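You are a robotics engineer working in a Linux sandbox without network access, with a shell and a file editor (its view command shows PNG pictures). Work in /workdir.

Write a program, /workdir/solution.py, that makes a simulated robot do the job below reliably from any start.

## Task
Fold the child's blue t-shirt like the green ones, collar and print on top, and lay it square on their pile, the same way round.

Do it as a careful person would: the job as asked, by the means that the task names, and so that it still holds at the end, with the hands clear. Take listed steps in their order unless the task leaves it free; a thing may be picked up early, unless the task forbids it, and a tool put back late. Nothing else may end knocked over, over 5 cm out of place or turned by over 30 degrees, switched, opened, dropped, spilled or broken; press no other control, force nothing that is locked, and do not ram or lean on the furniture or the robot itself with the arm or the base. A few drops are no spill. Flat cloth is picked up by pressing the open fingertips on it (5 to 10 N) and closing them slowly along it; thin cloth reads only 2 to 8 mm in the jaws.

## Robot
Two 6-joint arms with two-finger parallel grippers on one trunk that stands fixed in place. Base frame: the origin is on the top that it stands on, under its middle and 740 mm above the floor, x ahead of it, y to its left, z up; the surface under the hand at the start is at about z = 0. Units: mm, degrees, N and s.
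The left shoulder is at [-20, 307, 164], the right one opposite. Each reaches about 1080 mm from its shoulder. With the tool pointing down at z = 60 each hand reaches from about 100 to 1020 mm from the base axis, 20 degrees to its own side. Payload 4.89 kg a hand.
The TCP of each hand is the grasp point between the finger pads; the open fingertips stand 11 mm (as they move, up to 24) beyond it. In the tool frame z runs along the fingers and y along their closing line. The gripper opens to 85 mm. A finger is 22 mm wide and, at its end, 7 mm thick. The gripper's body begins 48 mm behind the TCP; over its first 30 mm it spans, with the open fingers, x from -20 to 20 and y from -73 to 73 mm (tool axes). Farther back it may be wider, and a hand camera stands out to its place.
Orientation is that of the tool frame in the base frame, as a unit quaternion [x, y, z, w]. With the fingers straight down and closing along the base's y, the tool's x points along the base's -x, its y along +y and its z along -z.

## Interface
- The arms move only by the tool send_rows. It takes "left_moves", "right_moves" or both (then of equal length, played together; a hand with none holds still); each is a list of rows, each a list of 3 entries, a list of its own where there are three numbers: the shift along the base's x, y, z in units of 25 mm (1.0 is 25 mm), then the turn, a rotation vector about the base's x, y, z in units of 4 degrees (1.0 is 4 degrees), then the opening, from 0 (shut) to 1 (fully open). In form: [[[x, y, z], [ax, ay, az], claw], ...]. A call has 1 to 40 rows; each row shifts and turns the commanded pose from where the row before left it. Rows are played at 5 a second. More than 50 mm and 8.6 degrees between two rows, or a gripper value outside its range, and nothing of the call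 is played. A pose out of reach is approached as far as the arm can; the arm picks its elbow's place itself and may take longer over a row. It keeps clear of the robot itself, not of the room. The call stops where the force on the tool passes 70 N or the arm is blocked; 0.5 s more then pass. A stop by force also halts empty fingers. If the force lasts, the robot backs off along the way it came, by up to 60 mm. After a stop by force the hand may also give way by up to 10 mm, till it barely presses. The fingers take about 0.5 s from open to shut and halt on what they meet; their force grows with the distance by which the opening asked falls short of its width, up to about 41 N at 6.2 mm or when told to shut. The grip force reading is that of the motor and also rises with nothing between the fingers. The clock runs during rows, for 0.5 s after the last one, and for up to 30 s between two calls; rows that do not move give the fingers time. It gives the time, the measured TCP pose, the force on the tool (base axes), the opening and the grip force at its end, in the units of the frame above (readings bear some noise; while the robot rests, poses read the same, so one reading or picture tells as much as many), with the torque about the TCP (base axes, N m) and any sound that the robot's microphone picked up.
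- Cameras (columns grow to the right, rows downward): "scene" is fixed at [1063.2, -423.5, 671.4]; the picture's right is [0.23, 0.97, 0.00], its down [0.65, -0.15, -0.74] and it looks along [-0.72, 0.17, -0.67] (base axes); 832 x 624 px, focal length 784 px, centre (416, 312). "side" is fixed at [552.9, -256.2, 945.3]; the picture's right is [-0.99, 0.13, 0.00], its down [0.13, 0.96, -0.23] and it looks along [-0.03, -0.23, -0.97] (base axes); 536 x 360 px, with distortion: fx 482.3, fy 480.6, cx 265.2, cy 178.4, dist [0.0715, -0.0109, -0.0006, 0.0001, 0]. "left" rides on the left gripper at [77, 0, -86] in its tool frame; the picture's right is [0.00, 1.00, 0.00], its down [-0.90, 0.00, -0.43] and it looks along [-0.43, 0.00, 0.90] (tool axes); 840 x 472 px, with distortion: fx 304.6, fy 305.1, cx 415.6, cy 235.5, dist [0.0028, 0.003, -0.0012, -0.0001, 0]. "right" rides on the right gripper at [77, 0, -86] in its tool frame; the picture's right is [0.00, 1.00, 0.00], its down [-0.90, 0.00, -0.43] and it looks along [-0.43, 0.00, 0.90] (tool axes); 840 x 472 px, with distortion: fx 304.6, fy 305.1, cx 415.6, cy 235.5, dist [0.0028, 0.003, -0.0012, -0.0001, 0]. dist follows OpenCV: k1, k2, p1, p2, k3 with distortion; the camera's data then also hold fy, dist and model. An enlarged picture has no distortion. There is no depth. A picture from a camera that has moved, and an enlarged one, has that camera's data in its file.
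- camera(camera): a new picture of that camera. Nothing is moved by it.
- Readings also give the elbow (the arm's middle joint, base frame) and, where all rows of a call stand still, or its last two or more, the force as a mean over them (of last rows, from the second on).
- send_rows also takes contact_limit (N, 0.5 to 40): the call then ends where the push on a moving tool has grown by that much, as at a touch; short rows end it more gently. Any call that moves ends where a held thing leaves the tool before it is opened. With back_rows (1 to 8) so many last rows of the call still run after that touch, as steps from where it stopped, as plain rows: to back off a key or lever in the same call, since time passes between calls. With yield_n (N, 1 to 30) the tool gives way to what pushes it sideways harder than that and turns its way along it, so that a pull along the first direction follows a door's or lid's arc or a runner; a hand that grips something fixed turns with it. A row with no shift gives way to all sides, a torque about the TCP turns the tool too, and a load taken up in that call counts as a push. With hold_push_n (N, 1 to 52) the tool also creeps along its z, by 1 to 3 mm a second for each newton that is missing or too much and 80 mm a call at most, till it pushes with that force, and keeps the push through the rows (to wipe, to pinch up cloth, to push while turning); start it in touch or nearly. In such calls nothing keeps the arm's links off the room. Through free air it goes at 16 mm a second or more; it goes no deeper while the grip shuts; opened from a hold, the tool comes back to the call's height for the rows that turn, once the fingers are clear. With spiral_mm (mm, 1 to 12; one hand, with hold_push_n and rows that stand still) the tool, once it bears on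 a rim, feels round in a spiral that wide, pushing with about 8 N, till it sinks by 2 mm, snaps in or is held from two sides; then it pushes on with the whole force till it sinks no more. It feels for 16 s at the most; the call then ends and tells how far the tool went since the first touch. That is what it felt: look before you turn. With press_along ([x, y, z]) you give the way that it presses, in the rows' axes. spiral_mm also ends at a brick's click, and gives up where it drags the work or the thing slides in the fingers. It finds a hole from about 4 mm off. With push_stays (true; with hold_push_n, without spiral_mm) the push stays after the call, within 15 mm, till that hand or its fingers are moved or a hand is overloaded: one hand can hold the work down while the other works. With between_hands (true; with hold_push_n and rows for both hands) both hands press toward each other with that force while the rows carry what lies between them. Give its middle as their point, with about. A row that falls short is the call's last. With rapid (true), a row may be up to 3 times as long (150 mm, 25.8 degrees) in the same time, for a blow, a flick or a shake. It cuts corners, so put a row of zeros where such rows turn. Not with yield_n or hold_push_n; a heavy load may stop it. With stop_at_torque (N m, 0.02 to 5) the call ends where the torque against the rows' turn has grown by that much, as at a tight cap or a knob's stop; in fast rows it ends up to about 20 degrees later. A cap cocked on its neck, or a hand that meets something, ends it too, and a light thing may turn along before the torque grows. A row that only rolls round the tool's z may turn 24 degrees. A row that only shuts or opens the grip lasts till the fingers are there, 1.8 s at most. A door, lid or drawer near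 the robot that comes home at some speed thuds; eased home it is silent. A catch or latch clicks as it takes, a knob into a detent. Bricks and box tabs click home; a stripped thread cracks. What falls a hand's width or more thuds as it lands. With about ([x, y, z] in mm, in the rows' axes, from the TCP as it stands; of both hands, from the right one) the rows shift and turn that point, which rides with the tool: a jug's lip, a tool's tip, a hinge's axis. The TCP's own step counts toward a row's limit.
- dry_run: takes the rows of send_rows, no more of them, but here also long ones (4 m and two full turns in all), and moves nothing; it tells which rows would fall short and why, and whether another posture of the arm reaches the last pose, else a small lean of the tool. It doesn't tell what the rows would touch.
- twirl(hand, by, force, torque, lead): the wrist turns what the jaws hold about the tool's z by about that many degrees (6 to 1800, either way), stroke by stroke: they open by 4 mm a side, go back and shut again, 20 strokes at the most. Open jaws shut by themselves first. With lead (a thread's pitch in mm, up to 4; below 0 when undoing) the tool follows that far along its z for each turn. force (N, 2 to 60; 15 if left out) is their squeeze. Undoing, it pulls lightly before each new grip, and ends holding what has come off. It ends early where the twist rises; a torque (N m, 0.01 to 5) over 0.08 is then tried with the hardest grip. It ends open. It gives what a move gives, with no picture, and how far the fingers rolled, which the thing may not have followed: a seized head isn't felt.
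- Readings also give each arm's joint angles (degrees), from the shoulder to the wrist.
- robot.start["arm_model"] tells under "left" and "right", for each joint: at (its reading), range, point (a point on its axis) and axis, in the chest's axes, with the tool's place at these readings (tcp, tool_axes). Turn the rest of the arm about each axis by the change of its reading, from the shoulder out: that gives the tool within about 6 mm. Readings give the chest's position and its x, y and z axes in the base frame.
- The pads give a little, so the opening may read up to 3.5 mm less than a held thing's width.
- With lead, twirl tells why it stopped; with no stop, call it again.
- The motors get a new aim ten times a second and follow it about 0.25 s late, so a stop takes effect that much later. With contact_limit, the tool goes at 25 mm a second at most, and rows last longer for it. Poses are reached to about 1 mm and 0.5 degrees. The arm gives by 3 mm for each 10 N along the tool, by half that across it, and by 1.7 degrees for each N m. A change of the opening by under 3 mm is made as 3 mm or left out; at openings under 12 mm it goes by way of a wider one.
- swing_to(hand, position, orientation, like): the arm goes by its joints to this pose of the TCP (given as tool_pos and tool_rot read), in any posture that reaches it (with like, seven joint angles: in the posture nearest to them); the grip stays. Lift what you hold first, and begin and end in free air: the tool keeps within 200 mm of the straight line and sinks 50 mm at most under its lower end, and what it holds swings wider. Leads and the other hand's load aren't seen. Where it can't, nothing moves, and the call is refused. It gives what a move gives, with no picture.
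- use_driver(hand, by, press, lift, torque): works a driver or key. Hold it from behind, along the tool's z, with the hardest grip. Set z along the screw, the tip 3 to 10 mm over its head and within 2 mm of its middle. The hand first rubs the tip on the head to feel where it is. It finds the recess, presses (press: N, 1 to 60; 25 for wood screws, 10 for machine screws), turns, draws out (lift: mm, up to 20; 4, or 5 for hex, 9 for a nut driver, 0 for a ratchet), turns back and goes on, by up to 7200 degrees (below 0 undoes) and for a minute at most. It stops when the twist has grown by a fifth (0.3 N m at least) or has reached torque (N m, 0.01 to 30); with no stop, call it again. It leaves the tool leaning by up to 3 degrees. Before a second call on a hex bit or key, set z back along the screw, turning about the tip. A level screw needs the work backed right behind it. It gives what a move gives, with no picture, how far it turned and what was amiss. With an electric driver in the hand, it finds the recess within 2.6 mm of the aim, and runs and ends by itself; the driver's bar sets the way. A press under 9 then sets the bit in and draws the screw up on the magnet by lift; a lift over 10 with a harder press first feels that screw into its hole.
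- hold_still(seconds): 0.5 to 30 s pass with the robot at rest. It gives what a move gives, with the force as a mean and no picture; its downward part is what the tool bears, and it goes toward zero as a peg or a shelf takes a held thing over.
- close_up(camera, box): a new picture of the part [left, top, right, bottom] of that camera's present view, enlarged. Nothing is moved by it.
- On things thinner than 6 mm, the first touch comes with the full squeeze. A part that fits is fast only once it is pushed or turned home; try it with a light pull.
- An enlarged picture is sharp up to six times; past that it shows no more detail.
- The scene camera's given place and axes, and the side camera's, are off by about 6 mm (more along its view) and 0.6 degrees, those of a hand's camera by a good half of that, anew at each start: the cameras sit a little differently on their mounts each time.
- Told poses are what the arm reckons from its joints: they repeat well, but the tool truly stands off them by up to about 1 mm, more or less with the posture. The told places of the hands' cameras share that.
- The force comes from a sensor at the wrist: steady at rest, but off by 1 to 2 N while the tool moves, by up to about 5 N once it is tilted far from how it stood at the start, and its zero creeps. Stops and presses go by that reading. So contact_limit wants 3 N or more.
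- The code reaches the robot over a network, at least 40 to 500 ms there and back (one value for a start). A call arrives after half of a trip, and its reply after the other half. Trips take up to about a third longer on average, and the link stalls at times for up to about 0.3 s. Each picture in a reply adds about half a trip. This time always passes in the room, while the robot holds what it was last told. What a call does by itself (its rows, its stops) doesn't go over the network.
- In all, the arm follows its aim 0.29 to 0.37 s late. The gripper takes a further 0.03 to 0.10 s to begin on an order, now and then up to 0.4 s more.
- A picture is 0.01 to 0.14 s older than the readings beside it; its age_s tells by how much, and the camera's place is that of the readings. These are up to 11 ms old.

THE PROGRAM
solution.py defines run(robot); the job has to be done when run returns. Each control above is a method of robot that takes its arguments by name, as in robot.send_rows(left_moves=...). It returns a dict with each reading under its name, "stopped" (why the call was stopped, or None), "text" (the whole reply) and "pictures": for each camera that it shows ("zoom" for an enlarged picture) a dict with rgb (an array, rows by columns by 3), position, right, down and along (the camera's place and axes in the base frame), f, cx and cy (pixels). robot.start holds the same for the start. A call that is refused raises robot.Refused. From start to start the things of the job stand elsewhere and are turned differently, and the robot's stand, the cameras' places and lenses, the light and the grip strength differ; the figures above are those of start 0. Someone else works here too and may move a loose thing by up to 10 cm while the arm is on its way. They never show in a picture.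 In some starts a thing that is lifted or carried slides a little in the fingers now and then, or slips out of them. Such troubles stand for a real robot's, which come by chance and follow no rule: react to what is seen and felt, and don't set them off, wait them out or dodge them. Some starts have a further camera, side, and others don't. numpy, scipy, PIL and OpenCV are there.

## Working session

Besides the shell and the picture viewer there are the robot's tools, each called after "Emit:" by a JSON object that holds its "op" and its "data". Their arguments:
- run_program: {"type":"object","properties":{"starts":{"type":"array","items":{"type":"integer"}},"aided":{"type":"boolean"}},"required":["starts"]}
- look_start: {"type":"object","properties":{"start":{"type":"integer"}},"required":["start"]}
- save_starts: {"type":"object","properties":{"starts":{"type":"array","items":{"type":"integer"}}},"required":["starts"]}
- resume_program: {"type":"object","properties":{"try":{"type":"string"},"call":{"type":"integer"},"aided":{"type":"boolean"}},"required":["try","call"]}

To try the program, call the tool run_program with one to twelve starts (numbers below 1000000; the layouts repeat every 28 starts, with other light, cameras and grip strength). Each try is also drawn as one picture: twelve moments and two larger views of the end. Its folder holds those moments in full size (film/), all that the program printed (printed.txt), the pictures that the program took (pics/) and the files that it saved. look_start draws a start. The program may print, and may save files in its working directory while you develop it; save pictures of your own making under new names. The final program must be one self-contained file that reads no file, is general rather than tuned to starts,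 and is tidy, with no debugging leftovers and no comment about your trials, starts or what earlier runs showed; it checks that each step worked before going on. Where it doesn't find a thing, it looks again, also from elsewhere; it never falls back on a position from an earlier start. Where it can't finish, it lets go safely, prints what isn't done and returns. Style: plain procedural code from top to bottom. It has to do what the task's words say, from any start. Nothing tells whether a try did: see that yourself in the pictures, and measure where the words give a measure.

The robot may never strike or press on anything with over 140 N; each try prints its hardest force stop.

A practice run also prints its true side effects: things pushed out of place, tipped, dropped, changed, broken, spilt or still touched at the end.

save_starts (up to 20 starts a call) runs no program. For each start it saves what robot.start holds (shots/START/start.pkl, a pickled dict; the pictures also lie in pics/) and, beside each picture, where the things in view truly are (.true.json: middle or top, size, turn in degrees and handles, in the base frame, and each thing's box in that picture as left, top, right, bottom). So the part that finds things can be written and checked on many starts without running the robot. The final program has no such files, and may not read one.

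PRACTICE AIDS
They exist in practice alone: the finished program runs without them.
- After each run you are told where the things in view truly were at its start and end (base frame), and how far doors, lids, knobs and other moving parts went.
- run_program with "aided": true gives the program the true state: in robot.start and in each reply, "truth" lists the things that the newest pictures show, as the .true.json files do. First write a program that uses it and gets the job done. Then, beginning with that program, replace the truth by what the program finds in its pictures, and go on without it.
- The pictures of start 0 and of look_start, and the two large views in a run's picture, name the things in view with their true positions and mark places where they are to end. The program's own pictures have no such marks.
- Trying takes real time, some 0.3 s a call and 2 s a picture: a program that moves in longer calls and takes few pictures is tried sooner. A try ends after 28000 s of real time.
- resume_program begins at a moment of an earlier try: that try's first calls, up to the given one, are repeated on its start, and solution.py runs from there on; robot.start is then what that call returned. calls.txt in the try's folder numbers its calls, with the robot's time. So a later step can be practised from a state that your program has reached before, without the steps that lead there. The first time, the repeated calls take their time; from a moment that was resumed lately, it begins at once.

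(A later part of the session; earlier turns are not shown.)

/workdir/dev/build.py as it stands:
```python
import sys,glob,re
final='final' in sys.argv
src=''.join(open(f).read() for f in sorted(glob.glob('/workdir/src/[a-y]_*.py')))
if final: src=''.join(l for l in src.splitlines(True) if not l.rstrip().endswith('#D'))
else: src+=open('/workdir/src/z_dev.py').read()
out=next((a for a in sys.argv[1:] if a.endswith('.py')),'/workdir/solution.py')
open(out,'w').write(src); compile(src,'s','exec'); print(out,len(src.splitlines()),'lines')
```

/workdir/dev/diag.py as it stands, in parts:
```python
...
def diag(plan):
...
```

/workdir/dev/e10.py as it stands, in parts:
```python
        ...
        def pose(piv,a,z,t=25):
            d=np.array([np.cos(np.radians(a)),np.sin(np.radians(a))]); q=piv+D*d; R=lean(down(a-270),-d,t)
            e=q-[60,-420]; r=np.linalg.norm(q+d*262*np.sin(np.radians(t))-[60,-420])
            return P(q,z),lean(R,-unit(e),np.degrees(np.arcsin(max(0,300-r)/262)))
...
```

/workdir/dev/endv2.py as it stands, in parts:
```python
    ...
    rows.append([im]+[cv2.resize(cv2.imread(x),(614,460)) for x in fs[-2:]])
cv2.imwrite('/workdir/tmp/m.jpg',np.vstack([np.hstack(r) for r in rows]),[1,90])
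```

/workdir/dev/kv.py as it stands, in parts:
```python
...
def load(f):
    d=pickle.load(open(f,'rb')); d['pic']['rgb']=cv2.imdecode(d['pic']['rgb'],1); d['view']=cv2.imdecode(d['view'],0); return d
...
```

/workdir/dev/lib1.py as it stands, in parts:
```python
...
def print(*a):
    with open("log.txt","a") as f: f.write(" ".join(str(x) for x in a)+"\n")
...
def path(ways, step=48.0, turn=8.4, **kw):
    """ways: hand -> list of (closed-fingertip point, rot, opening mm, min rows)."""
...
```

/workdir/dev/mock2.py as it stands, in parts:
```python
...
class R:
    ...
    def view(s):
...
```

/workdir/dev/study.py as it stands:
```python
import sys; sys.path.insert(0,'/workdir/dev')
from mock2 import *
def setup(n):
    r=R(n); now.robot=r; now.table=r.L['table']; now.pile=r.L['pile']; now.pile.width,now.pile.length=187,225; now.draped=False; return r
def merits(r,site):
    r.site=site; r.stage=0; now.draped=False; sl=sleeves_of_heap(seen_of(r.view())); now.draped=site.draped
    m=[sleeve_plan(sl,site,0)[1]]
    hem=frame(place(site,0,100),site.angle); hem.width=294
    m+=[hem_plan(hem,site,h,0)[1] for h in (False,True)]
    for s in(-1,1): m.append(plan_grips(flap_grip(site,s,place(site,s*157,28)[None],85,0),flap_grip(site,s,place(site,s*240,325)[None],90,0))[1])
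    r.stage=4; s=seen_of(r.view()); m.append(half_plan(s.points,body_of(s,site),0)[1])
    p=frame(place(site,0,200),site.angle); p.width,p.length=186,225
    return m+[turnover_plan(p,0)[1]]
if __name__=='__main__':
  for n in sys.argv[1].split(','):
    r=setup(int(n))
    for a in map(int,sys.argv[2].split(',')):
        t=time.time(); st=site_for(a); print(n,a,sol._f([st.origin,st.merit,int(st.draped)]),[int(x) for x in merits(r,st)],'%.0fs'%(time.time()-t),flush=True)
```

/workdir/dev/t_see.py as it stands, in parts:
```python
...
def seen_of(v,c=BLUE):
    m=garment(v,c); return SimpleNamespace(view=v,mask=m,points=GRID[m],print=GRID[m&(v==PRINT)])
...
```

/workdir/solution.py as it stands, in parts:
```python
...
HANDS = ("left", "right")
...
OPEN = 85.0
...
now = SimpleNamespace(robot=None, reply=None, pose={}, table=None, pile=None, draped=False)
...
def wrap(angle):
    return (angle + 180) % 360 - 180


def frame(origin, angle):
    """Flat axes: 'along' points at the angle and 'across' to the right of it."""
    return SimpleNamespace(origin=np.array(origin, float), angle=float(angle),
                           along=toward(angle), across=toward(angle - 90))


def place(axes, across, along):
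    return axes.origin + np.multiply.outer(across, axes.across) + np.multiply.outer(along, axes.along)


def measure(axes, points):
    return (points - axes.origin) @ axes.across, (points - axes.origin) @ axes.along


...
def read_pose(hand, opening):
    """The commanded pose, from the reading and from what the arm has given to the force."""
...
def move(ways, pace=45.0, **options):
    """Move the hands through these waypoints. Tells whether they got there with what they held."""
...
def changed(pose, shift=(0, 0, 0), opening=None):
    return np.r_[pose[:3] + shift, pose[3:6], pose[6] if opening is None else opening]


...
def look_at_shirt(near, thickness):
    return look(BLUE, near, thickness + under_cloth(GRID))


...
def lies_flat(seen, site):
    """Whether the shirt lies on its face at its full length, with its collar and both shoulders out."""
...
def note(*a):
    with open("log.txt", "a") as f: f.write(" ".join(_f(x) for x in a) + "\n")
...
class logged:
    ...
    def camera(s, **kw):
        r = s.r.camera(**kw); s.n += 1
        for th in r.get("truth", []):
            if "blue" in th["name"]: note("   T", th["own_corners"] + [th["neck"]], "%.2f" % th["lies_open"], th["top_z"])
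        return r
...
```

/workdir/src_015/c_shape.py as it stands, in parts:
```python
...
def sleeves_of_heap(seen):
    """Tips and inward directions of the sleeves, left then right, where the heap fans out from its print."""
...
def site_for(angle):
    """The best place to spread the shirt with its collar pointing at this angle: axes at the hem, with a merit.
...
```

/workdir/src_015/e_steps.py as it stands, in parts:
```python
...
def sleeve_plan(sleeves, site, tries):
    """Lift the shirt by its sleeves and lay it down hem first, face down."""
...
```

```bash
cd /workdir && cat > dev/rs.py <<'E'
"""rs.py RUN START BODYFILE: build a solution for resume_program, with table, pile and site taken from that run's log"""
import sys,re,glob,pickle,numpy as np
run,start,body=sys.argv[1:4]
d=f'/workdir/runs/{run}_start{start}'
k=pickle.load(open(sorted(glob.glob(d+'/k_*.pkl'))[-1],'rb'))
L=[l for l in open(d+'/log.txt')]
num=lambda l:[float(x) for x in re.findall(r'-?\d+\.?\d*',l)]
site=num(next(l for l in L if l.startswith('site'))); hem=num(next(l for l in L if l.startswith('hem')))
src=''.join(open(f).read() for f in sorted(glob.glob('/workdir/src/[a-z]_*.py')))
box=lambda b:'_box(%r,%r,%r,%r)'%(b.origin.tolist(),float(b.angle),float(b.width),float(b.length))
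src+=f'''
def _box(o,a,w,l):
    b=frame(o,a); b.width,b.length=w,l; return b
def snap(cams=("scene",)):
    for c in cams: now.robot.camera(camera=c)
def run(robot):
    robot=logged(robot)
    now.robot,now.reply,now.draped=robot,robot.start,{bool(k['draped'])}
    now.pose={{h:read_pose(h,OPEN if now.reply[h+"_width"]>60 else 0 if now.reply[h+"_width"]<14 else now.reply[h+"_width"]) for h in HANDS}}
    now.table={box(k['table'])}; now.pile={box(k['pile'])}
    site=frame({site[:2]},{site[2]}); site.draped=now.draped
    hem=_box({hem[:2]},{hem[2]},{hem[3]},0)
'''+''.join('    '+l for l in open(body))
open('/workdir/solution.py','w').write(src); compile(src,'s','exec')
E
mkdir -p exp && cat > exp/a.py <<'E'
start = measure(site, hem.origin)[1]
COURSE = [(start + 90, 200), (start + 150, 245), (start + 190, 272), (start + 230, 282), (start + 270, 292), (start + 310, 287), (start + 352, 282), (start + 280, 275), (start + 210, 267), (140, 165), (50, 50), (10, 8)]
sides = {h: np.sign(measure(site, now.pose[h][:2])[0]) for h in HANDS}
base = {h: now.pose[h].copy() for h in HANDS}
def at(h, along, z, half):
    return np.r_[place(site, sides[h] * half, along), z, base[h][3] + wrap(site.angle - hem.angle), 0, 0, 0]
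move({h: [changed(base[h], (0, 0, 56))] for h in HANDS})
for i, (along, z) in enumerate(COURSE):
    move({h: [at(h, along, z, 125 if i < 2 else 140)] for h in HANDS}, pace=40)
    snap()
move({h: [changed(now.pose[h], opening=28), changed(now.pose[h], (0, 0, 80), 28)] for h in HANDS})
seen = look_at_shirt(place(site, 0, 230), 5)
note(lies_flat(seen, site))
E
python dev/rs.py 015 17 exp/a.py
```

```text
(no output)
```

Emit:
{"op": "resume_program", "data": {"try": "015_start17", "call": 29}}

```text
start 17: the program ran to its end; ended at 93 s after 28 calls; force stops 0; side effects: none; picture: runs/016_start17/film.png
truly, at the start (base frame, mm): blue t-shirt middle [595.0, -317.0, 21.0], its own corners (two of the hem, then the upper outer ends) [[553.0, -320.0, 3.0], [547.0, -344.0, 2.0], [631.0, -407.0, 1.0], [470.0, -260.0, 2.0]], the middle of its top edge [582.0, -270.0, 1.0], 29% lying open; folded green t-shirt middle [403.0, -508.0, 31.0], turned 59.0 degrees; folded green t-shirt middle [387.0, -510.0, 10.0], turned 57.0 degrees
truly, at the end (base frame, mm): blue t-shirt middle [361.0, -8.0, 6.0], its own corners (two of the hem, then the upper outer ends) [[150.0, 150.0, 8.0], [438.0, 231.0, 2.0], [601.0, -46.0, 1.0], [167.0, -184.0, 12.0]], the middle of its top edge [417.0, -156.0, 9.0], 86% lying open
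```

```bash
cd /workdir && cat > dev/pm.py <<'E'
"""pm.py RUNDIR cam perrow [x0,y0,x1,y1] : montage of the program's pictures"""
import sys,glob,cv2,numpy as np
d,cam,W=sys.argv[1],sys.argv[2],int(sys.argv[3]); fs=sorted(glob.glob(f'/workdir/runs/{d}/pics/*_{cam}.png'))
c=[int(x) for x in sys.argv[4].split(',')] if len(sys.argv)>4 else None
t=[]
for f in fs:
    im=cv2.imread(f)
    if c: im=im[c[1]:c[3],c[0]:c[2]]
    w=1900//W; im=cv2.resize(im,(w,int(w*im.shape[0]/im.shape[1]))); cv2.putText(im,f.split('/')[-1][:3],(3,15),0,.5,(0,0,255),1); t.append(im)
t+=[t[0]*0]*(-len(t)%W)
cv2.imwrite('/workdir/tmp/m.jpg',np.vstack([np.hstack(t[i:i+W]) for i in range(0,len(t),W)]),[1,88])
E
ls runs/016_start17/pics | head -30; cat runs/016_start17/log.txt | cut -c1-150; python dev/pm.py 016_start17 scene 4 330,60,832,560
```

```text
042_scene.json
042_scene.png
044_scene.json
044_scene.png
046_scene.json
046_scene.png
048_scene.json
048_scene.png
050_scene.json
050_scene.png
052_scene.json
052_scene.png
054_scene.json
054_scene.png
056_scene.json
056_scene.png
058_scene.json
058_scene.png
060_scene.json
060_scene.png
062_scene.json
062_scene.png
064_scene.json
064_scene.png
068_right.json
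068_right.png
  #1 t=69.1 real 11 (l (475 95 81) w4.0 F (0.4 -0.1 0.2) off56) (r (225 43 80) w3.6 F (-0.4 -0.8 -0.3) off56) 
  #2 t=70.8 real 15 (l (479 21 224) w4.0 F (0.1 -0.2 0.2) off161) (r (238 -43 223) w3.6 F (0.6 0.0 -0.3) off169) 
  #4 t=72.1 real 9 (l (494 -37 269) w4.0 F (0.1 0.6 0.1) off75) (r (253 -101 269) w3.6 F (0.3 -0.1 -0.6) off76) 
  #6 t=73.3 real 9 (l (519 -72 295) w4.0 F (-1.3 -0.2 -0.1) off51) (r (249 -144 295) w3.6 F (1.9 1.1 -0.6) off51) 
  #8 t=74.6 real 9 (l (530 -110 306) w4.0 F (-1.0 -0.4 0.4) off41) (r (260 -182 305) w3.6 F (1.1 0.6 -0.7) off41) 
  #10 t=76.0 real 10 (l (539 -150 316) w4.0 F (-0.7 0.2 0.3) off41) (r (270 -221 315) w3.6 F (1.4 0.5 -0.2) off42) 
  #12 t=77.2 real 9 (l (550 -188 311) w4.0 F (-0.9 -0.9 -0.5) off40) (r (280 -260 311) w3.6 F (1.1 0.6 -0.3) off41) 
  #14 t=78.5 real 8 (l (562 -229 306) w4.0 F (-1.1 -0.1 0.4) off42) (r (291 -301 305) w3.6 F (1.4 0.7 0.1) off42) 
  #16 t=79.7 real 9 (l (542 -159 299) w4.0 F (-1.0 -0.5 0.7) off73) (r (272 -231 298) w3.6 F (2.4 0.3 0.0) off73) 
  #18 t=81.8 real 14 (l (525 -92 291) w4.0 F (-1.9 -0.4 0.3) off70) (r (254 -163 290) w3.6 F (1.7 0.0 -0.3) off70) 
  #20 t=83.9 real 14 (l (476 90 190) w4.0 F (-1.3 -0.8 0.5) off215) (r (206 18 188) w3.6 F (1.8 0.3 -0.3) off214) 
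  #22 t=86.4 real 19 (l (453 177 74) w4.0 F (-1.5 -1.3 0.6) off147) (r (182 105 73) w3.6 F (1.7 0.4 0.4) off145) 
  #24 t=87.7 real 9 (l (443 216 32) w4.0 F (-1.1 -0.8 0.8) off59) (r (172 144 31) w3.6 F (2.0 -0.1 0.4) off57) 
  #26 t=89.3 real 9 (l (443 216 112) w28.1 F (0.1 -0.1 0.0) off80) (r (172 144 112) w28.4 F (0.8 0.4 0.2) off81) 
  #27 t=92.9 real 4 (l (399 469 323) w85.2 F (0.2 -0.3 0.4) off333) (r (438 -33 401) w84.8 F (0.4 1.0 0.4) off426) 
  pic 0 run right
hem (301 193) -75 307 1.0 -3.0
spread (301 193) -77 380 21 -247 226 127436
False
```

View /workdir/tmp/m.jpg

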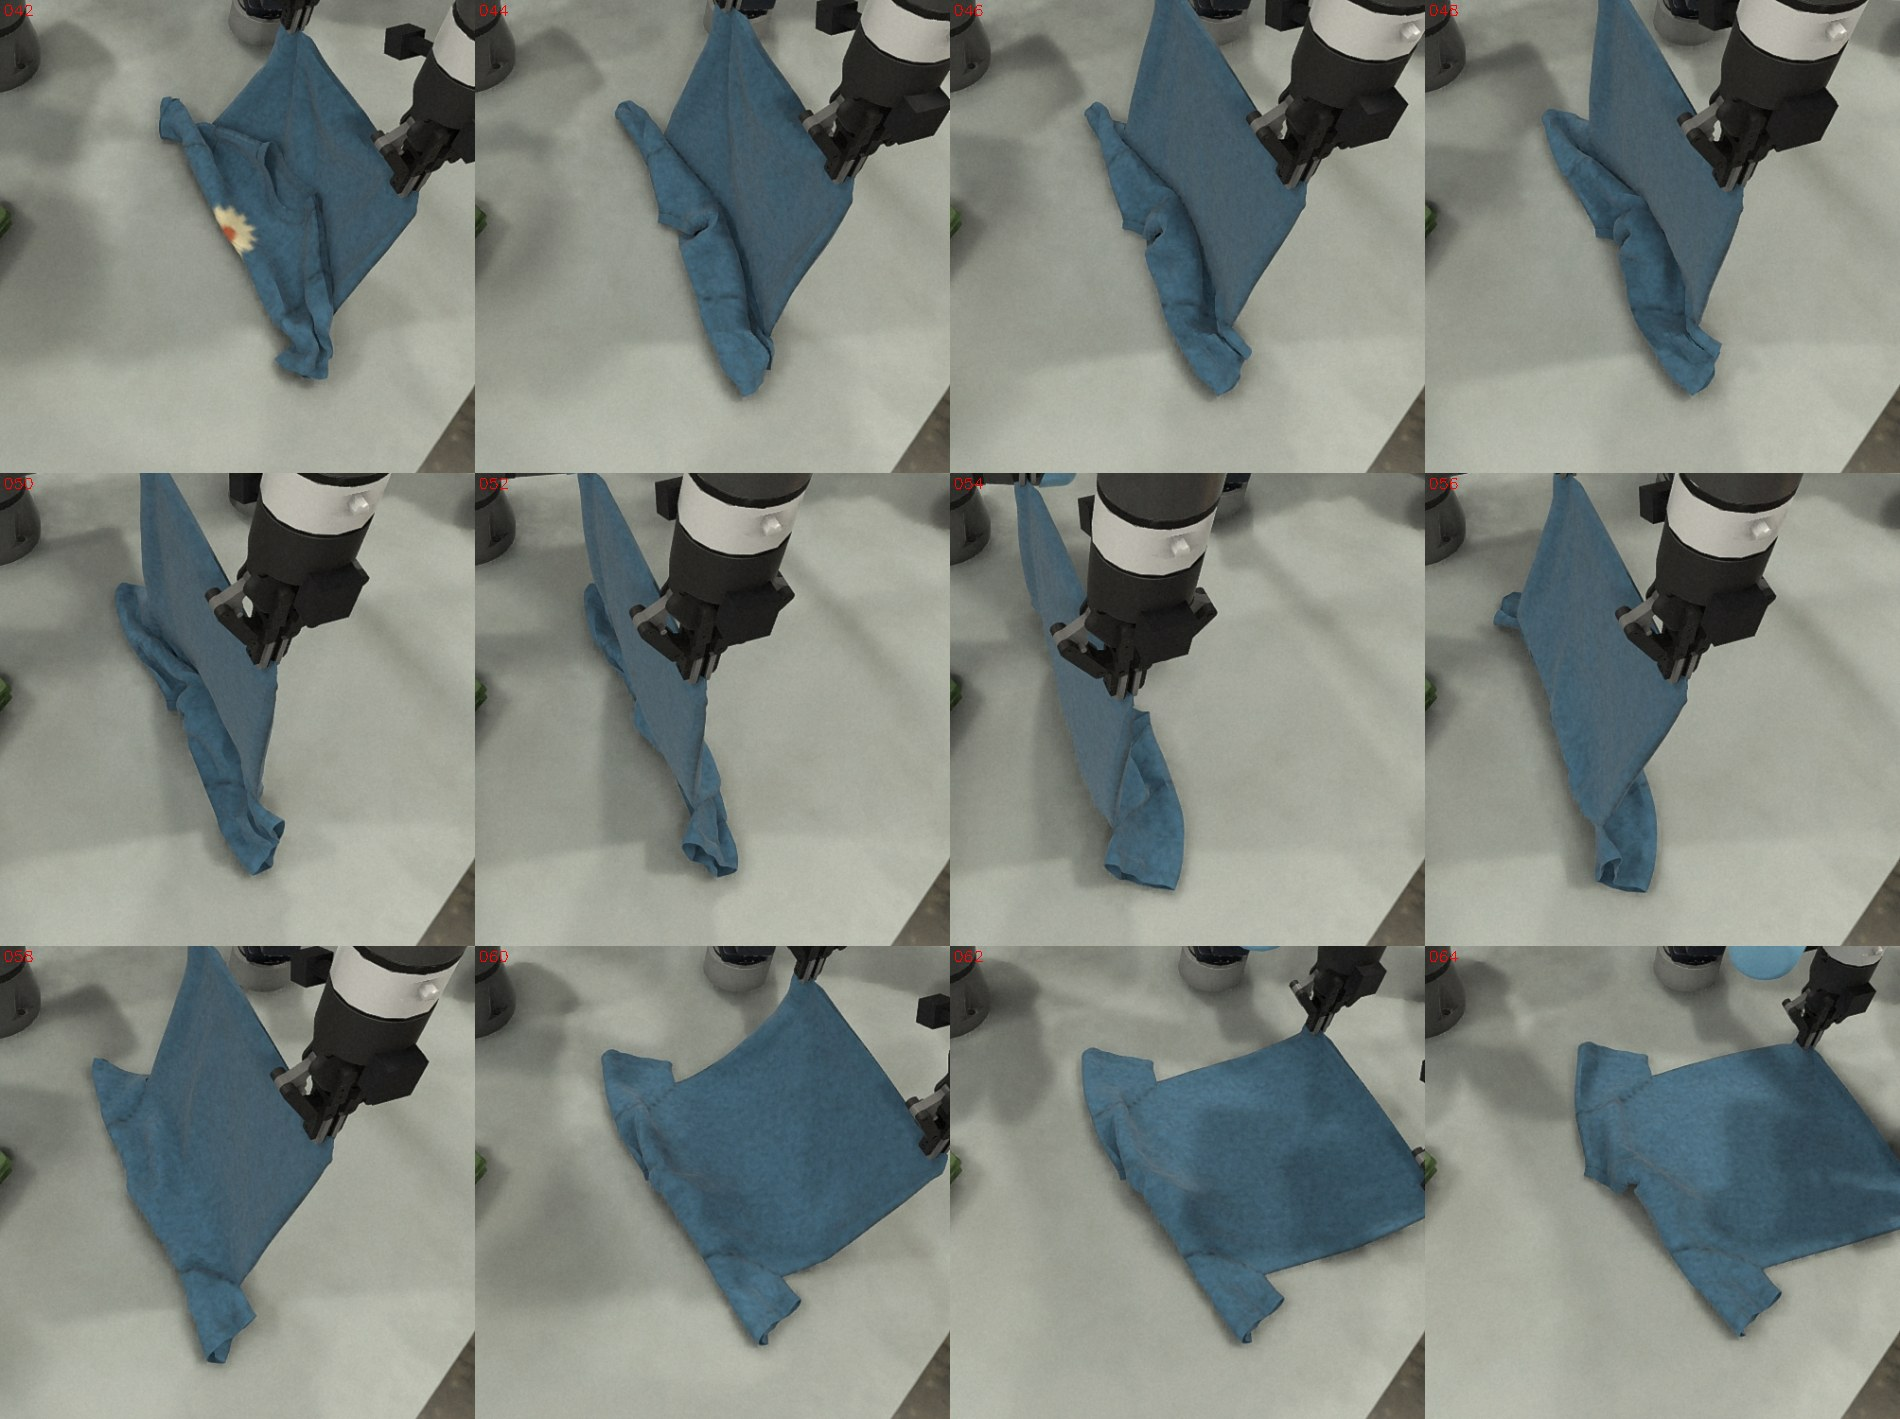

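```bash
cd /workdir && sed -i 's/^COURSE = .*/COURSE = [(start + 90, 200), (start + 150, 250), (start + 175, 285), (start + 175, 310), (start + 110, 250), (100, 135), (50, 50), (10, 8)]/' exp/a.py && python dev/rs.py 015 17 exp/a.py
```

```text
(no output)
```

Emit:
{"op": "resume_program", "data": {"try": "015_start17", "call": 29}}

```text
start 17: the program ran to its end; ended at 87 s after 20 calls; force stops 0; side effects: none; picture: runs/017_start17/film.png
truly, at the start (base frame, mm): blue t-shirt middle [595.0, -317.0, 21.0], its own corners (two of the hem, then the upper outer ends) [[553.0, -320.0, 3.0], [547.0, -344.0, 2.0], [631.0, -407.0, 1.0], [470.0, -260.0, 2.0]], the middle of its top edge [582.0, -270.0, 1.0], 29% lying open; folded green t-shirt middle [403.0, -508.0, 31.0], turned 59.0 degrees; folded green t-shirt middle [387.0, -510.0, 10.0], turned 57.0 degrees
truly, at the end (base frame, mm): blue t-shirt middle [358.0, 2.0, 5.0], its own corners (two of the hem, then the upper outer ends) [[161.0, 160.0, 9.0], [435.0, 228.0, 2.0], [604.0, -54.0, 10.0], [176.0, -175.0, 11.0]], the middle of its top edge [414.0, -150.0, 11.0], 87% lying open
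```

```bash
cd /workdir; tail -3 runs/017_start17/log.txt; python dev/pm.py 017_start17 scene 4 330,60,832,560
```

```text
hem (300 198) -76 301 1.0 -2.1
spread (300 198) -74 390 14 -231 232 129520
False
```

View /workdir/tmp/m.jpg

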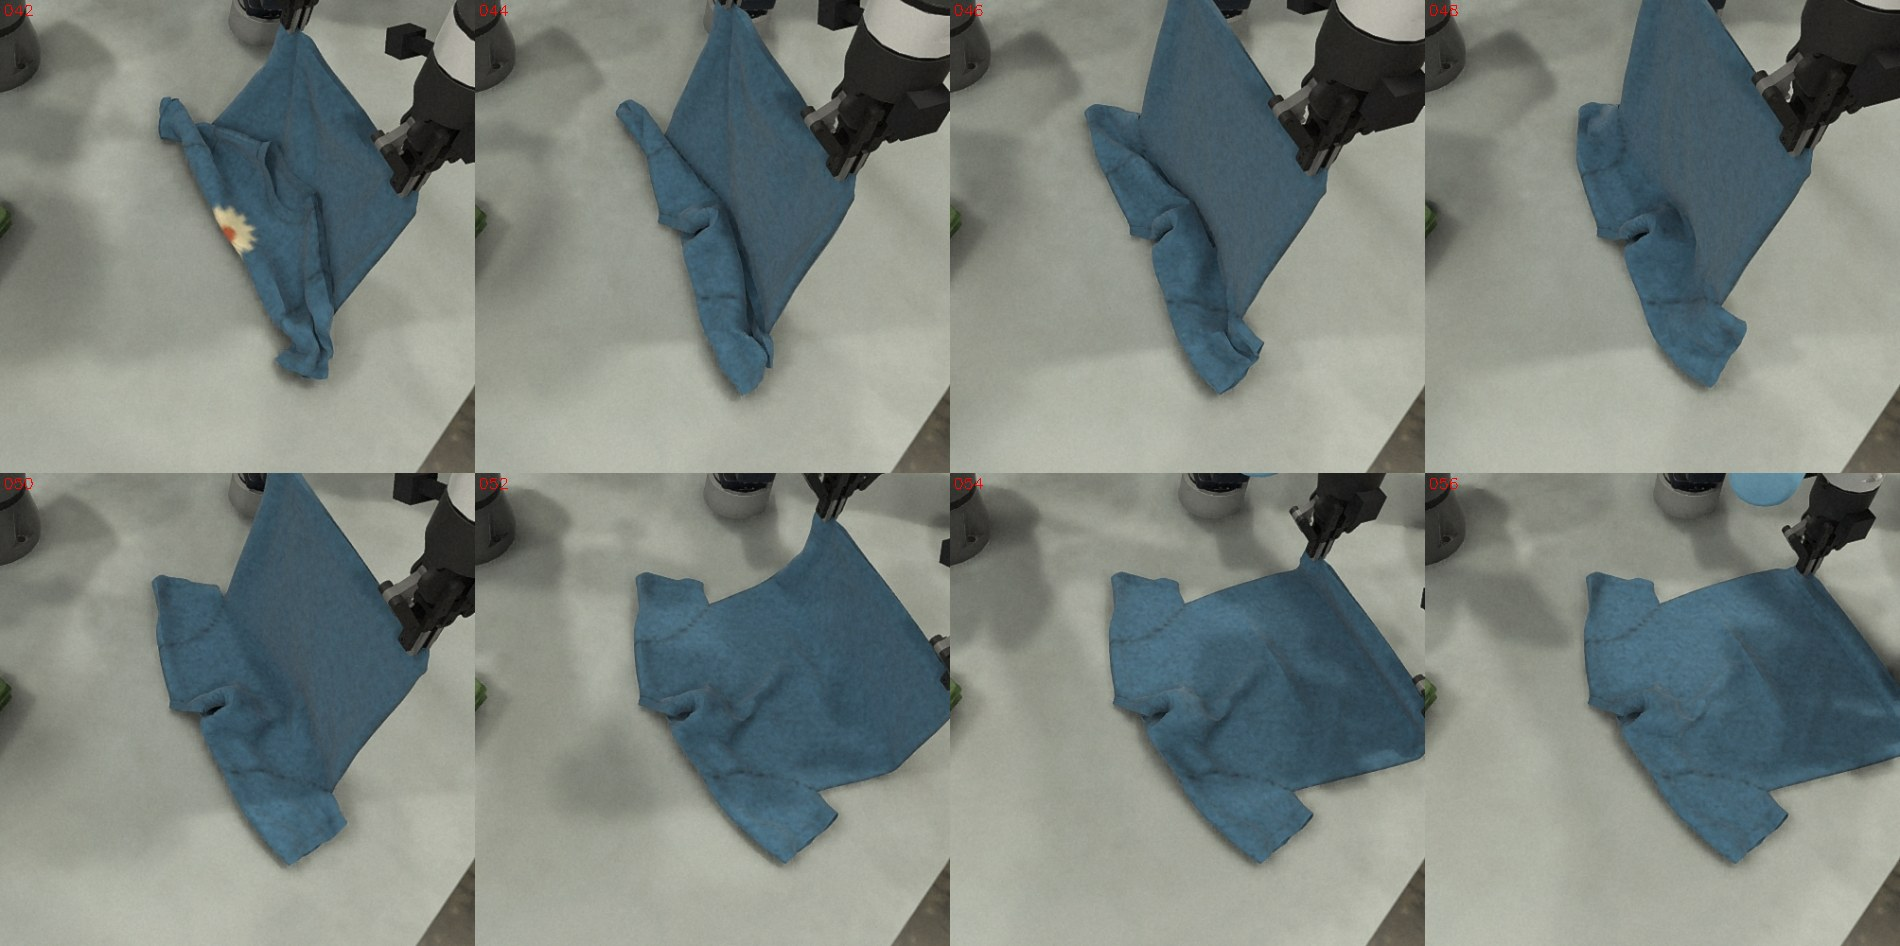

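```bash
cd /workdir && sed -i 's/^COURSE = .*/COURSE = [(start + 100, 195), (start + 170, 240), (start + 200, 265), (start + 110, 215), (60, 120), (0, 70), (-40, 35), (-75, 8)]/' exp/a.py && python dev/rs.py 015 17 exp/a.py
```

```text
(no output)
```

Emit:
{"op": "resume_program", "data": {"try": "015_start17", "call": 29}}

```text
start 17: the program ran to its end; ended at 87 s after 22 calls; force stops 0; side effects: none; picture: runs/018_start17/film.png
truly, at the start (base frame, mm): blue t-shirt middle [595.0, -317.0, 21.0], its own corners (two of the hem, then the upper outer ends) [[553.0, -320.0, 3.0], [547.0, -344.0, 2.0], [631.0, -407.0, 1.0], [470.0, -260.0, 2.0]], the middle of its top edge [582.0, -270.0, 1.0], 29% lying open; folded green t-shirt middle [403.0, -508.0, 31.0], turned 59.0 degrees; folded green t-shirt middle [387.0, -510.0, 10.0], turned 57.0 degrees
truly, at the end (base frame, mm): blue t-shirt middle [342.0, 55.0, 4.0], its own corners (two of the hem, then the upper outer ends) [[133.0, 217.0, 10.0], [413.0, 298.0, 2.0], [589.0, 25.0, 17.0], [140.0, -109.0, 10.0]], the middle of its top edge [392.0, -135.0, 2.0], 95% lying open
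```

```bash
cd /workdir; tail -3 runs/018_start17/log.txt; python dev/pm.py 018_start17 scene 4 330,60,832,560
```

```text
hem (278 263) -75 303 1.0 -4.8
spread (278 263) -74 428 1.6 -243 242 141452
True
```

View /workdir/tmp/m.jpg

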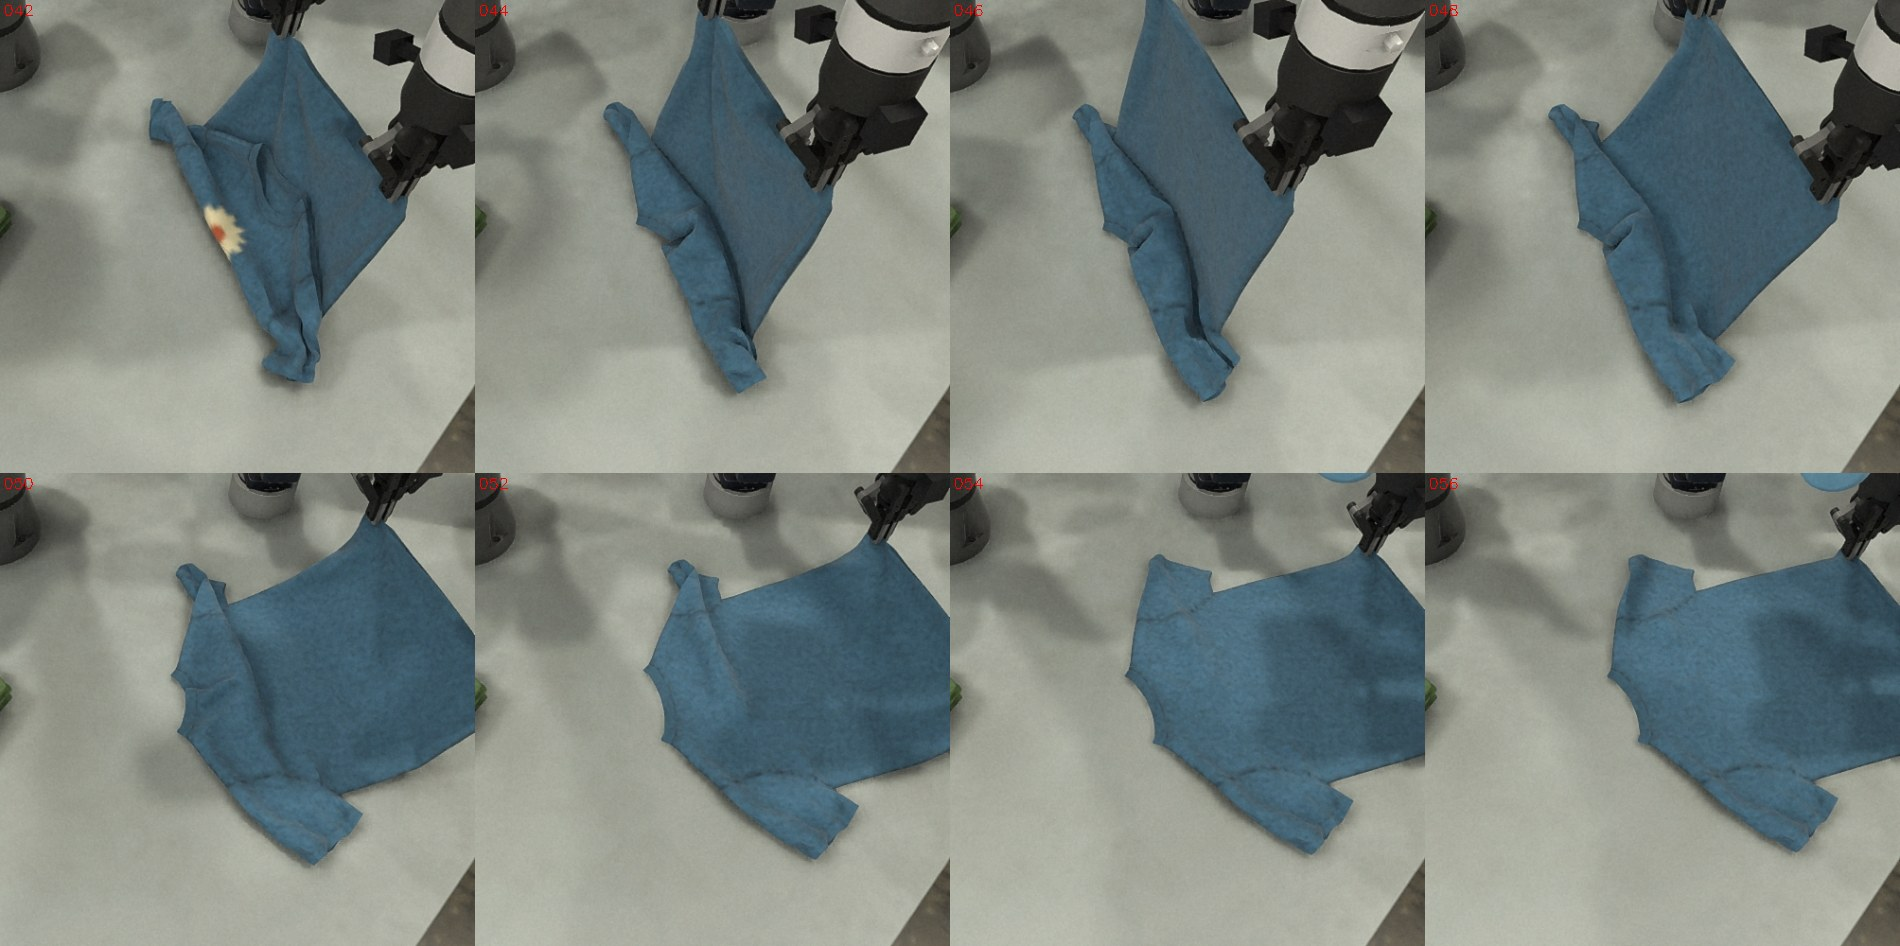

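```bash
cd /workdir && export OMP_NUM_THREADS=1 OPENBLAS_NUM_THREADS=1 && cat dev/op1s.py dev/diag.py; grep -v "^   T\|^  pic" runs/015_start7/log.txt | sed -n 1,32p | cut -c1-190; python dev/build.py /workdir/dev/sol.py; (python dev/op1s.py 0 1 3 4 7 8 10 > tmp/o1.txt & python dev/op1s.py 11 13 14 17 19 24 26 2 16 > tmp/o2.txt; wait); cat tmp/o1.txt tmp/o2.txt | cut -c1-220
```

```text
import sys; sys.path.insert(0,'/workdir/dev')
from study import *
for n in map(int,sys.argv[1].split(',')):
    r=setup(n); r.stage=0; sl=sleeves_of_heap(seen_of(r.view())); out=[]
    for a in range(-75,76,15):
        st=site_for(a); out.append('%d:%d%+d%s'%(a,st.merit,sleeve_plan(sl,st,0)[1],'d'*st.draped))
    print(n,*out,flush=True)
import sys; sys.path.insert(0,'/workdir/dev')
from study import *
def diag(plan):
    n=len(next(iter(plan.values())))
    ways={h:np.array(plan.get(h,[PARK[h]]*n)) for h in HANDS}
    both=gap(*[arm_shape(h,ways[h])[0] for h in HANDS])-10
    cols={}
    for h in HANDS:
        links,slack,roll=arm_shape(h,ways[h])
        cols[h]=(slack,gap(part(links,slice(5,None)),part(links,slice(3)))-34,gap(part(links,slice(2,None)),MAST)-15,roll)
    for i in range(n):
        print('%2d'%i,*['%s %-34s sl%4d self%4d mast%4d roll%4d |'%(h[0],sol._f(np.round(ways[h][i][:6]).astype(int)),*[min(c[i],999) for c in cols[h]]) for h in HANDS],'both %d'%both[i])
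    print('room',rooms(sample(ways)).min())
if __name__=='__main__':
    for n in range(28):
        r=setup(n); p=now.pile
        c=[place(p,u,v) for u,v in((-70,112),(70,112),(-70,-100),(70,-100))]
        print(n,sol._f([p.origin,p.angle]),'collar',*[(int(np.linalg.norm(q-[60,420])),int(np.linalg.norm(q-[60,-420]))) for q in c[:2]],'fold',*[(int(np.linalg.norm(q-[60,420])),int(np.linalg.norm(q-[60,-420]))) for q in c[2:]])
    for n in map(int,sys.argv[1].split(',')):
        r=setup(n); site=site_for(int(sys.argv[2]))
        p=frame(place(site,0,200),site.angle); p.width,p.length=186,225
        plan,m=turnover_plan(p,int(sys.argv[3]),0); print(n,m); diag(plan)
  #1 t=2.9 real 5 (l (513 231 452) w85.2 F (-1.0 -0.9 -0.1) off311) (r (513 -330 452) w85.2 F (0.0 -1.3 -0.5) off319) 
  #4 t=5.1 real 3 (l (583 230 454) w85.2 F (-0.5 0.2 0.4) off80) (r (583 -330 455) w85.2 F (-0.1 0.1 -0.3) off81) 
  #7 t=8.7 real 6 (l (400 470 325) w85.2 F (0.2 0.1 0.0) off328) (r (508 -597 402) w85.2 F (0.9 -1.4 -1.0) off285) 
table (255 -98) 45 1362 822
pile (439 -579) 159 186 225
  #9 t=11.7 real 5 (l (400 470 325) w85.2 F (0.1 0.1 -0.4) off1) (r (748 -386 403) w85.2 F (-0.1 -0.3 -0.4) off325) 
plan -11 (right (776 -400 10 -147 0.0 0.0 44) (602 -93 12 -75 0.0 0.0 0.0)) (left (548 -396 10 -43 12 -11 44) (189 -204 12 -75 0.0 0.0 0.0))
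plan -6.1 (right (776 -400 10 -147 0.0 0.0 44) (644 -13 12 -60 0.0 0.0 0.0)) (left (548 -396 10 -43 12 -11 44) (274 -227 12 -60 0.0 0.0 0.0))
plan -46 (left (776 -400 10 -57 28 -44 44) (539 136 12 75 0.0 0.0 0.0)) (right (548 -396 10 137 0.0 0.0 44) (428 -277 12 165 0.0 0.0 0.0))
plan -46 (left (776 -400 10 -57 28 -44 44) (488 199 12 90 0.0 0.0 0.0)) (right (548 -396 10 -43 0.0 0.0 44) (488 -229 12 -0.0 0.0 0.0 0.0))
plan -46 (left (776 -400 10 -57 28 -44 44) (468 232 12 105 0.0 0.0 0.0)) (right (548 -396 10 -43 0.0 0.0 44) (579 -181 12 15 0.0 0.0 0.0))
plan -70 (left (776 -400 10 -57 28 -44 44) (274 217 12 150 -3.5 -2.0 0.0)) (right (548 -396 10 -43 0.0 0.0 44) (644 2.5 12 60 0.0 0.0 0.0))
plan -88 (left (776 -400 10 -207 46 -24 44) (219 179 12 15 0.0 0.0 0.0)) (right (548 -396 10 -43 0.0 0.0 44) (632 68 12 75 0.0 0.0 0.0))
site (284 184) -60 52 False
  #11 t=31.0 real 27 (l (544 -391 104) w45.2 F (0.8 -0.2 0.7) off907) (r (775 -400 101) w44.0 F (0.1 -0.2 0.7) off304) 
still right 0.0 23432
still left 0.0 15740
  #14 t=33.6 real 16 (l (544 -391 34) w42.4 F (0.6 -0.1 1.0) off70) (r (775 -400 32) w44.0 F (0.1 0.3 0.9) off69) 
  #15 t=34.9 real 17 (l (544 -391 28) w42.4 F (1.0 -0.5 2.5) off1) (r (776 -400 27) w44.4 F (0.4 -0.2 2.9) off1) 
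  #16 t=36.4 real 22 (l (544 -391 28) w42.4 F (-0.1 0.2 6.4) off0) (r (775 -400 27) w44.4 F (0.6 0.0 6.1) off0) 
  #17 t=43.4 real 116 (l (544 -391 30) w4.4 F (-0.2 0.6 5.9) off2) (r (776 -400 29) w4.4 F (-0.6 0.2 6.1) off2) 
  #18 t=49.1 real 94 (l (156 63 387) w4.0 F (-0.3 -0.3 0.0) off703) (r (451 234 388) w4.0 F (0.5 -0.2 -0.4) off799) 
  #19 t=51.8 real 37 (l (122 44 387) w4.0 F (2.3 1.0 -0.2) off66) (r (482 251 387) w4.0 F (-1.6 -0.8 -0.2) off65) stopped in row 6 (left hand): the force on the tool changed by as much as wa
  #20 t=53.9 real 31 (l (163 -20 210) w4.0 F (1.1 0.9 0.0) off469) (r (531 168 190) w4.0 F (-1.1 -0.3 0.0) off468) 
  #21 t=54.9 real 14 (l (167 -26 203) w4.0 F (0.9 1.3 -0.2) off289) (r (544 146 165) w4.0 F (-1.4 -0.5 0.5) off261) 
  #22 t=57.6 real 27 (l (166 -26 293) w44.0 F (0.1 -0.1 0.1) off90) (r (543 146 254) w44.0 F (0.6 0.3 -0.2) off90) 
  #23 t=61.5 real 7 (l (399 470 324) w85.2 F (0.1 0.1 0.3) off549) (r (471 -14 401) w85.2 F (0.9 -1.2 -0.7) off235) 
hem (305 86) -52 350 0.9 -44
  #25 t=65.3 real 5 (l (399 470 325) w85.2 F (0.2 -0.3 -0.1) off1) (r (399 -468 323) w85.2 F (0.5 0.2 0.3) off466) 
/workdir/dev/sol.py 1069 lines
0 -75:46+11 -60:52-4 -45:55-175 -30:60-194 -15:64-194 0:67-194 15:63-194 30:58-194 45:53-194 60:48+10 75:43+12
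11 -75:47-3 -60:52-3 -45:56-3 -30:60-3 -15:64-3 0:67-3 15:63-3 30:58-3 45:53-4 60:48-6 75:43+9
```

```bash
cd /workdir && export OMP_NUM_THREADS=1 OPENBLAS_NUM_THREADS=1 && cat dev/study.py; (python dev/op1s.py 1,3,4,7,8,10,13 > tmp/o1.txt & python dev/op1s.py 14,17,19,24,26,2,16 > tmp/o2.txt; wait); cat tmp/o1.txt tmp/o2.txt | cut -c1-220; cat > tmp/d7.py <<'E'
import sys; sys.path.insert(0,'/workdir/dev')
from diag import *
r=setup(7); r.stage=0; sl=sleeves_of_heap(seen_of(r.view()))
for a in (-60,-75):
    st=site_for(a); plan,m=sleeve_plan(sl,st,0); print(st.origin,m); diag(plan)
E
python tmp/d7.py
```

```text
import sys; sys.path.insert(0,'/workdir/dev')
from mock2 import *
def setup(n):
    r=R(n); now.robot=r; now.table=r.L['table']; now.pile=r.L['pile']; now.pile.width,now.pile.length=187,225; now.draped=False; return r
def merits(r,site):
    r.site=site; r.stage=0; now.draped=False; sl=sleeves_of_heap(seen_of(r.view())); now.draped=site.draped
    m=[sleeve_plan(sl,site,0)[1]]
    hem=frame(place(site,0,100),site.angle); hem.width=294
    m+=[hem_plan(hem,site,h,0)[1] for h in (False,True)]
    for s in(-1,1): m.append(plan_grips(flap_grip(site,s,place(site,s*157,28)[None],85,0),flap_grip(site,s,place(site,s*240,325)[None],90,0))[1])
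    r.stage=4; s=seen_of(r.view()); m.append(half_plan(s.points,body_of(s,site),0)[1])
    p=frame(place(site,0,200),site.angle); p.width,p.length=186,225
    return m+[turnover_plan(p,0)[1]]
if __name__=='__main__':
  for n in sys.argv[1].split(','):
    r=setup(int(n))
    for a in map(int,sys.argv[2].split(',')):
        t=time.time(); st=site_for(a); print(n,a,sol._f([st.origin,st.merit,int(st.draped)]),[int(x) for x in merits(r,st)],'%.0fs'%(time.time()-t),flush=True)
1 -75:50+13 -60:54-3 -45:55-85 -30:49-85 -15:60-85 0:63-85 15:59-70 30:54-72 45:50-72 60:45+11 75:40+13
3 -75:47-6 -60:53-3 -45:42-6 -30:43-6 -15:62-6 0:66-6 15:62-6 30:56-7 45:52-8 60:47-15 75:42-15
4 -75:49+13 -60:55-3 -45:56-100 -30:55-100 -15:61-100 0:65-100 15:60-103 30:55-107 45:51-108 60:46+11 75:41+13
7 -75:46-11 -60:52-6 -45:55-53 -30:60-53 -15:64-53 0:67-53 15:63-53 30:58-53 45:53-55 60:48-70 75:44-102
8 -75:48-8 -60:54-3 -45:48-79 -30:56-79 -15:62-79 0:65-79 15:61-3 30:56+1 45:51+1 60:46+0 75:41+9
10 -75:48+1 -60:54+1 -45:57+1 -30:59+1 -15:62+1 0:66+1 15:62+1 30:56+1 45:52+1 60:47+1 75:42+1
13 -75:48-6 -60:54-3 -45:57-6 -30:59-6 -15:62-6 0:66-6 15:62-6 30:56-8 45:52-9 60:47-58 75:42+0
14 -75:48-21 -60:54-8 -45:57-153 -30:59-160 -15:62-160 0:66-160 15:61-160 30:56-160 45:52-160 60:47-160 75:42-160
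17 -75:47+13 -60:53-3 -45:56-175 -30:58-217 -15:63-232 0:67-232 15:63-232 30:57-234 45:53-115 60:48+11 75:43+13
19 -75:48+14 -60:54+14 -45:57+14 -30:59+14 -15:62+14 0:66+14 15:62+14 30:56+14 45:52+14 60:47+14 75:42+14
24 -75:46-4 -60:52-3 -45:55-4 -30:60-4 -15:64-4 0:67-4 15:63-4 30:58-5 45:54-7 60:49-15 75:44+7
26 -75:47+13 -60:53-3 -45:40+3 -30:46-102 -15:63-102 0:66-102 15:62-102 30:52-104 45:52-106 60:47+11 75:42+13
2 -75:-5+14d -60:21+13 -45:11+14 -30:5+15 -15:13+15 0:17+14d 15:17+10 30:11+10 45:7+14 60:17+14 75:16+11
16 -75:29+4 -60:39+11 -45:47+12 -30:49+10 -15:50+1 0:51+6 15:48+6 30:47+6 45:52+6 60:49+6 75:47-6
[284.        183.5973856] -6.132600732381185
 0 l (537 -403 10 -44 11 -11)           sl  25 self 250 mast 107 roll   7 | r (770 -409 10 -147 0 0)             sl  68 self 251 mast 203 roll 136 | both 76
 1 l (537 -403 130 -44 10 -17)          sl  26 self 249 mast 118 roll   6 | r (770 -409 130 -147 0 0)            sl  68 self 249 mast 203 roll 136 | both 78
 2 l (347 -168 290 -52 0 0)             sl 135 self 248 mast 146 roll   0 | r (609 -102 290 -103 0 0)            sl  99 self 248 mast 197 roll 121 | both 54
 3 l (157 64 365 -60 0 0)               sl 208 self 243 mast 147 roll  -6 | r (451 234 365 -60 3 2)              sl  19 self 248 mast 128 roll 109 | both 82
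 4 l (119 42 365 -60 0 0)               sl 222 self 244 mast 105 roll   0 | r (489 256 365 -60 10 6)             sl  23 self 248 mast 129 roll 108 | both 57
 5 l (126 29 276 -60 0 0)               sl 236 self 223 mast 100 roll   0 | r (497 243 276 -60 0 0)              sl  22 self 248 mast 142 roll 106 | both 27
 6 l (154 -19 191 -60 0 0)              sl 288 self 211 mast  97 roll   0 | r (524 195 191 -60 0 0)              sl  81 self 248 mast 158 roll 102 | both 4
 7 l (234 -157 36 -60 0 0)              sl 296 self 239 mast 118 roll   0 | r (604 57 36 -60 0 0)                sl 160 self 250 mast 188 roll  90 | both 17
 8 l (274 -227 12 -60 0 0)              sl 224 self 251 mast  85 roll   0 | r (644 -13 12 -60 0 0)               sl 173 self 251 mast 198 roll  84 | both 32
room -1.0458882483588496
[305.13036244 189.77627517] -11.130677162952177
 0 l (537 -403 10 -44 11 -11)           sl  25 self 250 mast 107 roll   7 | r (770 -409 10 -147 0 0)             sl  68 self 251 mast 203 roll 136 | both 76
 1 l (537 -403 130 -44 10 -17)          sl  26 self 249 mast 118 roll   6 | r (770 -409 130 -147 0 0)            sl  68 self 249 mast 203 roll 136 | both 78
 2 l (350 -149 290 -60 0 0)             sl 148 self 248 mast 154 roll  -8 | r (618 -118 290 -111 0 0)            sl  88 self 248 mast 196 roll 126 | both 60
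 3 l (151 107 365 -75 0 0)              sl 165 self 236 mast 158 roll -25 | r (480 195 365 -75 0 0)              sl  16 self 249 mast 148 roll 120 | both 129
 4 l (109 96 365 -75 0 0)               sl 167 self 233 mast 116 roll -17 | r (522 207 365 -75 7 4)              sl  25 self 248 mast 152 roll 119 | both 125
 5 l (113 81 276 -75 0 0)               sl 182 self 207 mast 103 roll -16 | r (526 192 276 -75 0 0)              sl  44 self 248 mast 159 roll 117 | both 108
 6 l (127 28 191 -75 0 0)               sl 237 self 191 mast  90 roll -14 | r (540 139 191 -75 0 0)              sl 113 self 248 mast 173 roll 113 | both 83
 7 l (168 -126 36 -75 0 0)              sl 321 self 222 mast  80 roll -10 | r (582 -16 36 -75 0 0)               sl 139 self 250 mast 197 roll 101 | both 32
 8 l (189 -204 12 -75 0 0)              sl 268 self 246 mast  87 roll  -8 | r (602 -93 12 -75 0 0)               sl 154 self 246 mast 197 roll  93 | both -2
room -2.622079944137326
```

```bash
cd /workdir && grep -l dry_run dev/*.py runs/*/solution.py | head; grep -rh -i "fall short\|falls short\|would" runs/*/printed.txt runs/*/log.txt 2>/dev/null | cut -c1-260 | sort | uniq -c | sort -rn | head -12
```

```text
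dev/e4.py
dev/e5.py
runs/006_start12/solution.py
runs/006_start15/solution.py
runs/006_start16/solution.py
runs/006_start18/solution.py
runs/006_start2/solution.py
runs/006_start20/solution.py
runs/006_start21/solution.py
runs/006_start23/solution.py
      1 [[300, 200, 900], [900, 0, 26], [1100, 0, 26]] 0.7023007869720459 {'stopped': None, 'text': 'left hand would fall short: row 1, 2, 3 (row 1: joint 3 at its end (1 is at the shoulder); short by 185.0 mm and 0.0 degrees; no clear posture reaches the last pose fr
      1 [[300, 200, 26], [250, 200, 26], [200, 200, 26], [150, 200, 26], [100, 200, 26], [50, 200, 26]] 0.38005900382995605 {'stopped': None, 'text': "left hand would fall short: row 4, 5, 6 (row 4: the arm would meet the robot's body; short by 28.0 mm and 0.0 degrees
      1 [[300, 0, 26], [250, 0, 26], [200, 0, 26], [150, 0, 26], [120, 0, 26], [100, 0, 26], [50, 0, 26]] 0.40073466300964355 {'stopped': None, 'text': "left hand would fall short: row 6, 7 (row 6: the arm would meet the robot's body; short by 9.0 mm and 0.0 degrees; 
      1 [[300, -200, 26], [250, -300, 26], [200, -350, 26]] 0.46441125869750977 {'stopped': None, 'text': 'left hand would fall short: row 2, 3 (row 2: the arm would meet the other arm; short by 71.0 mm and 0.0 degrees; no clear posture reaches the last pose from here
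```

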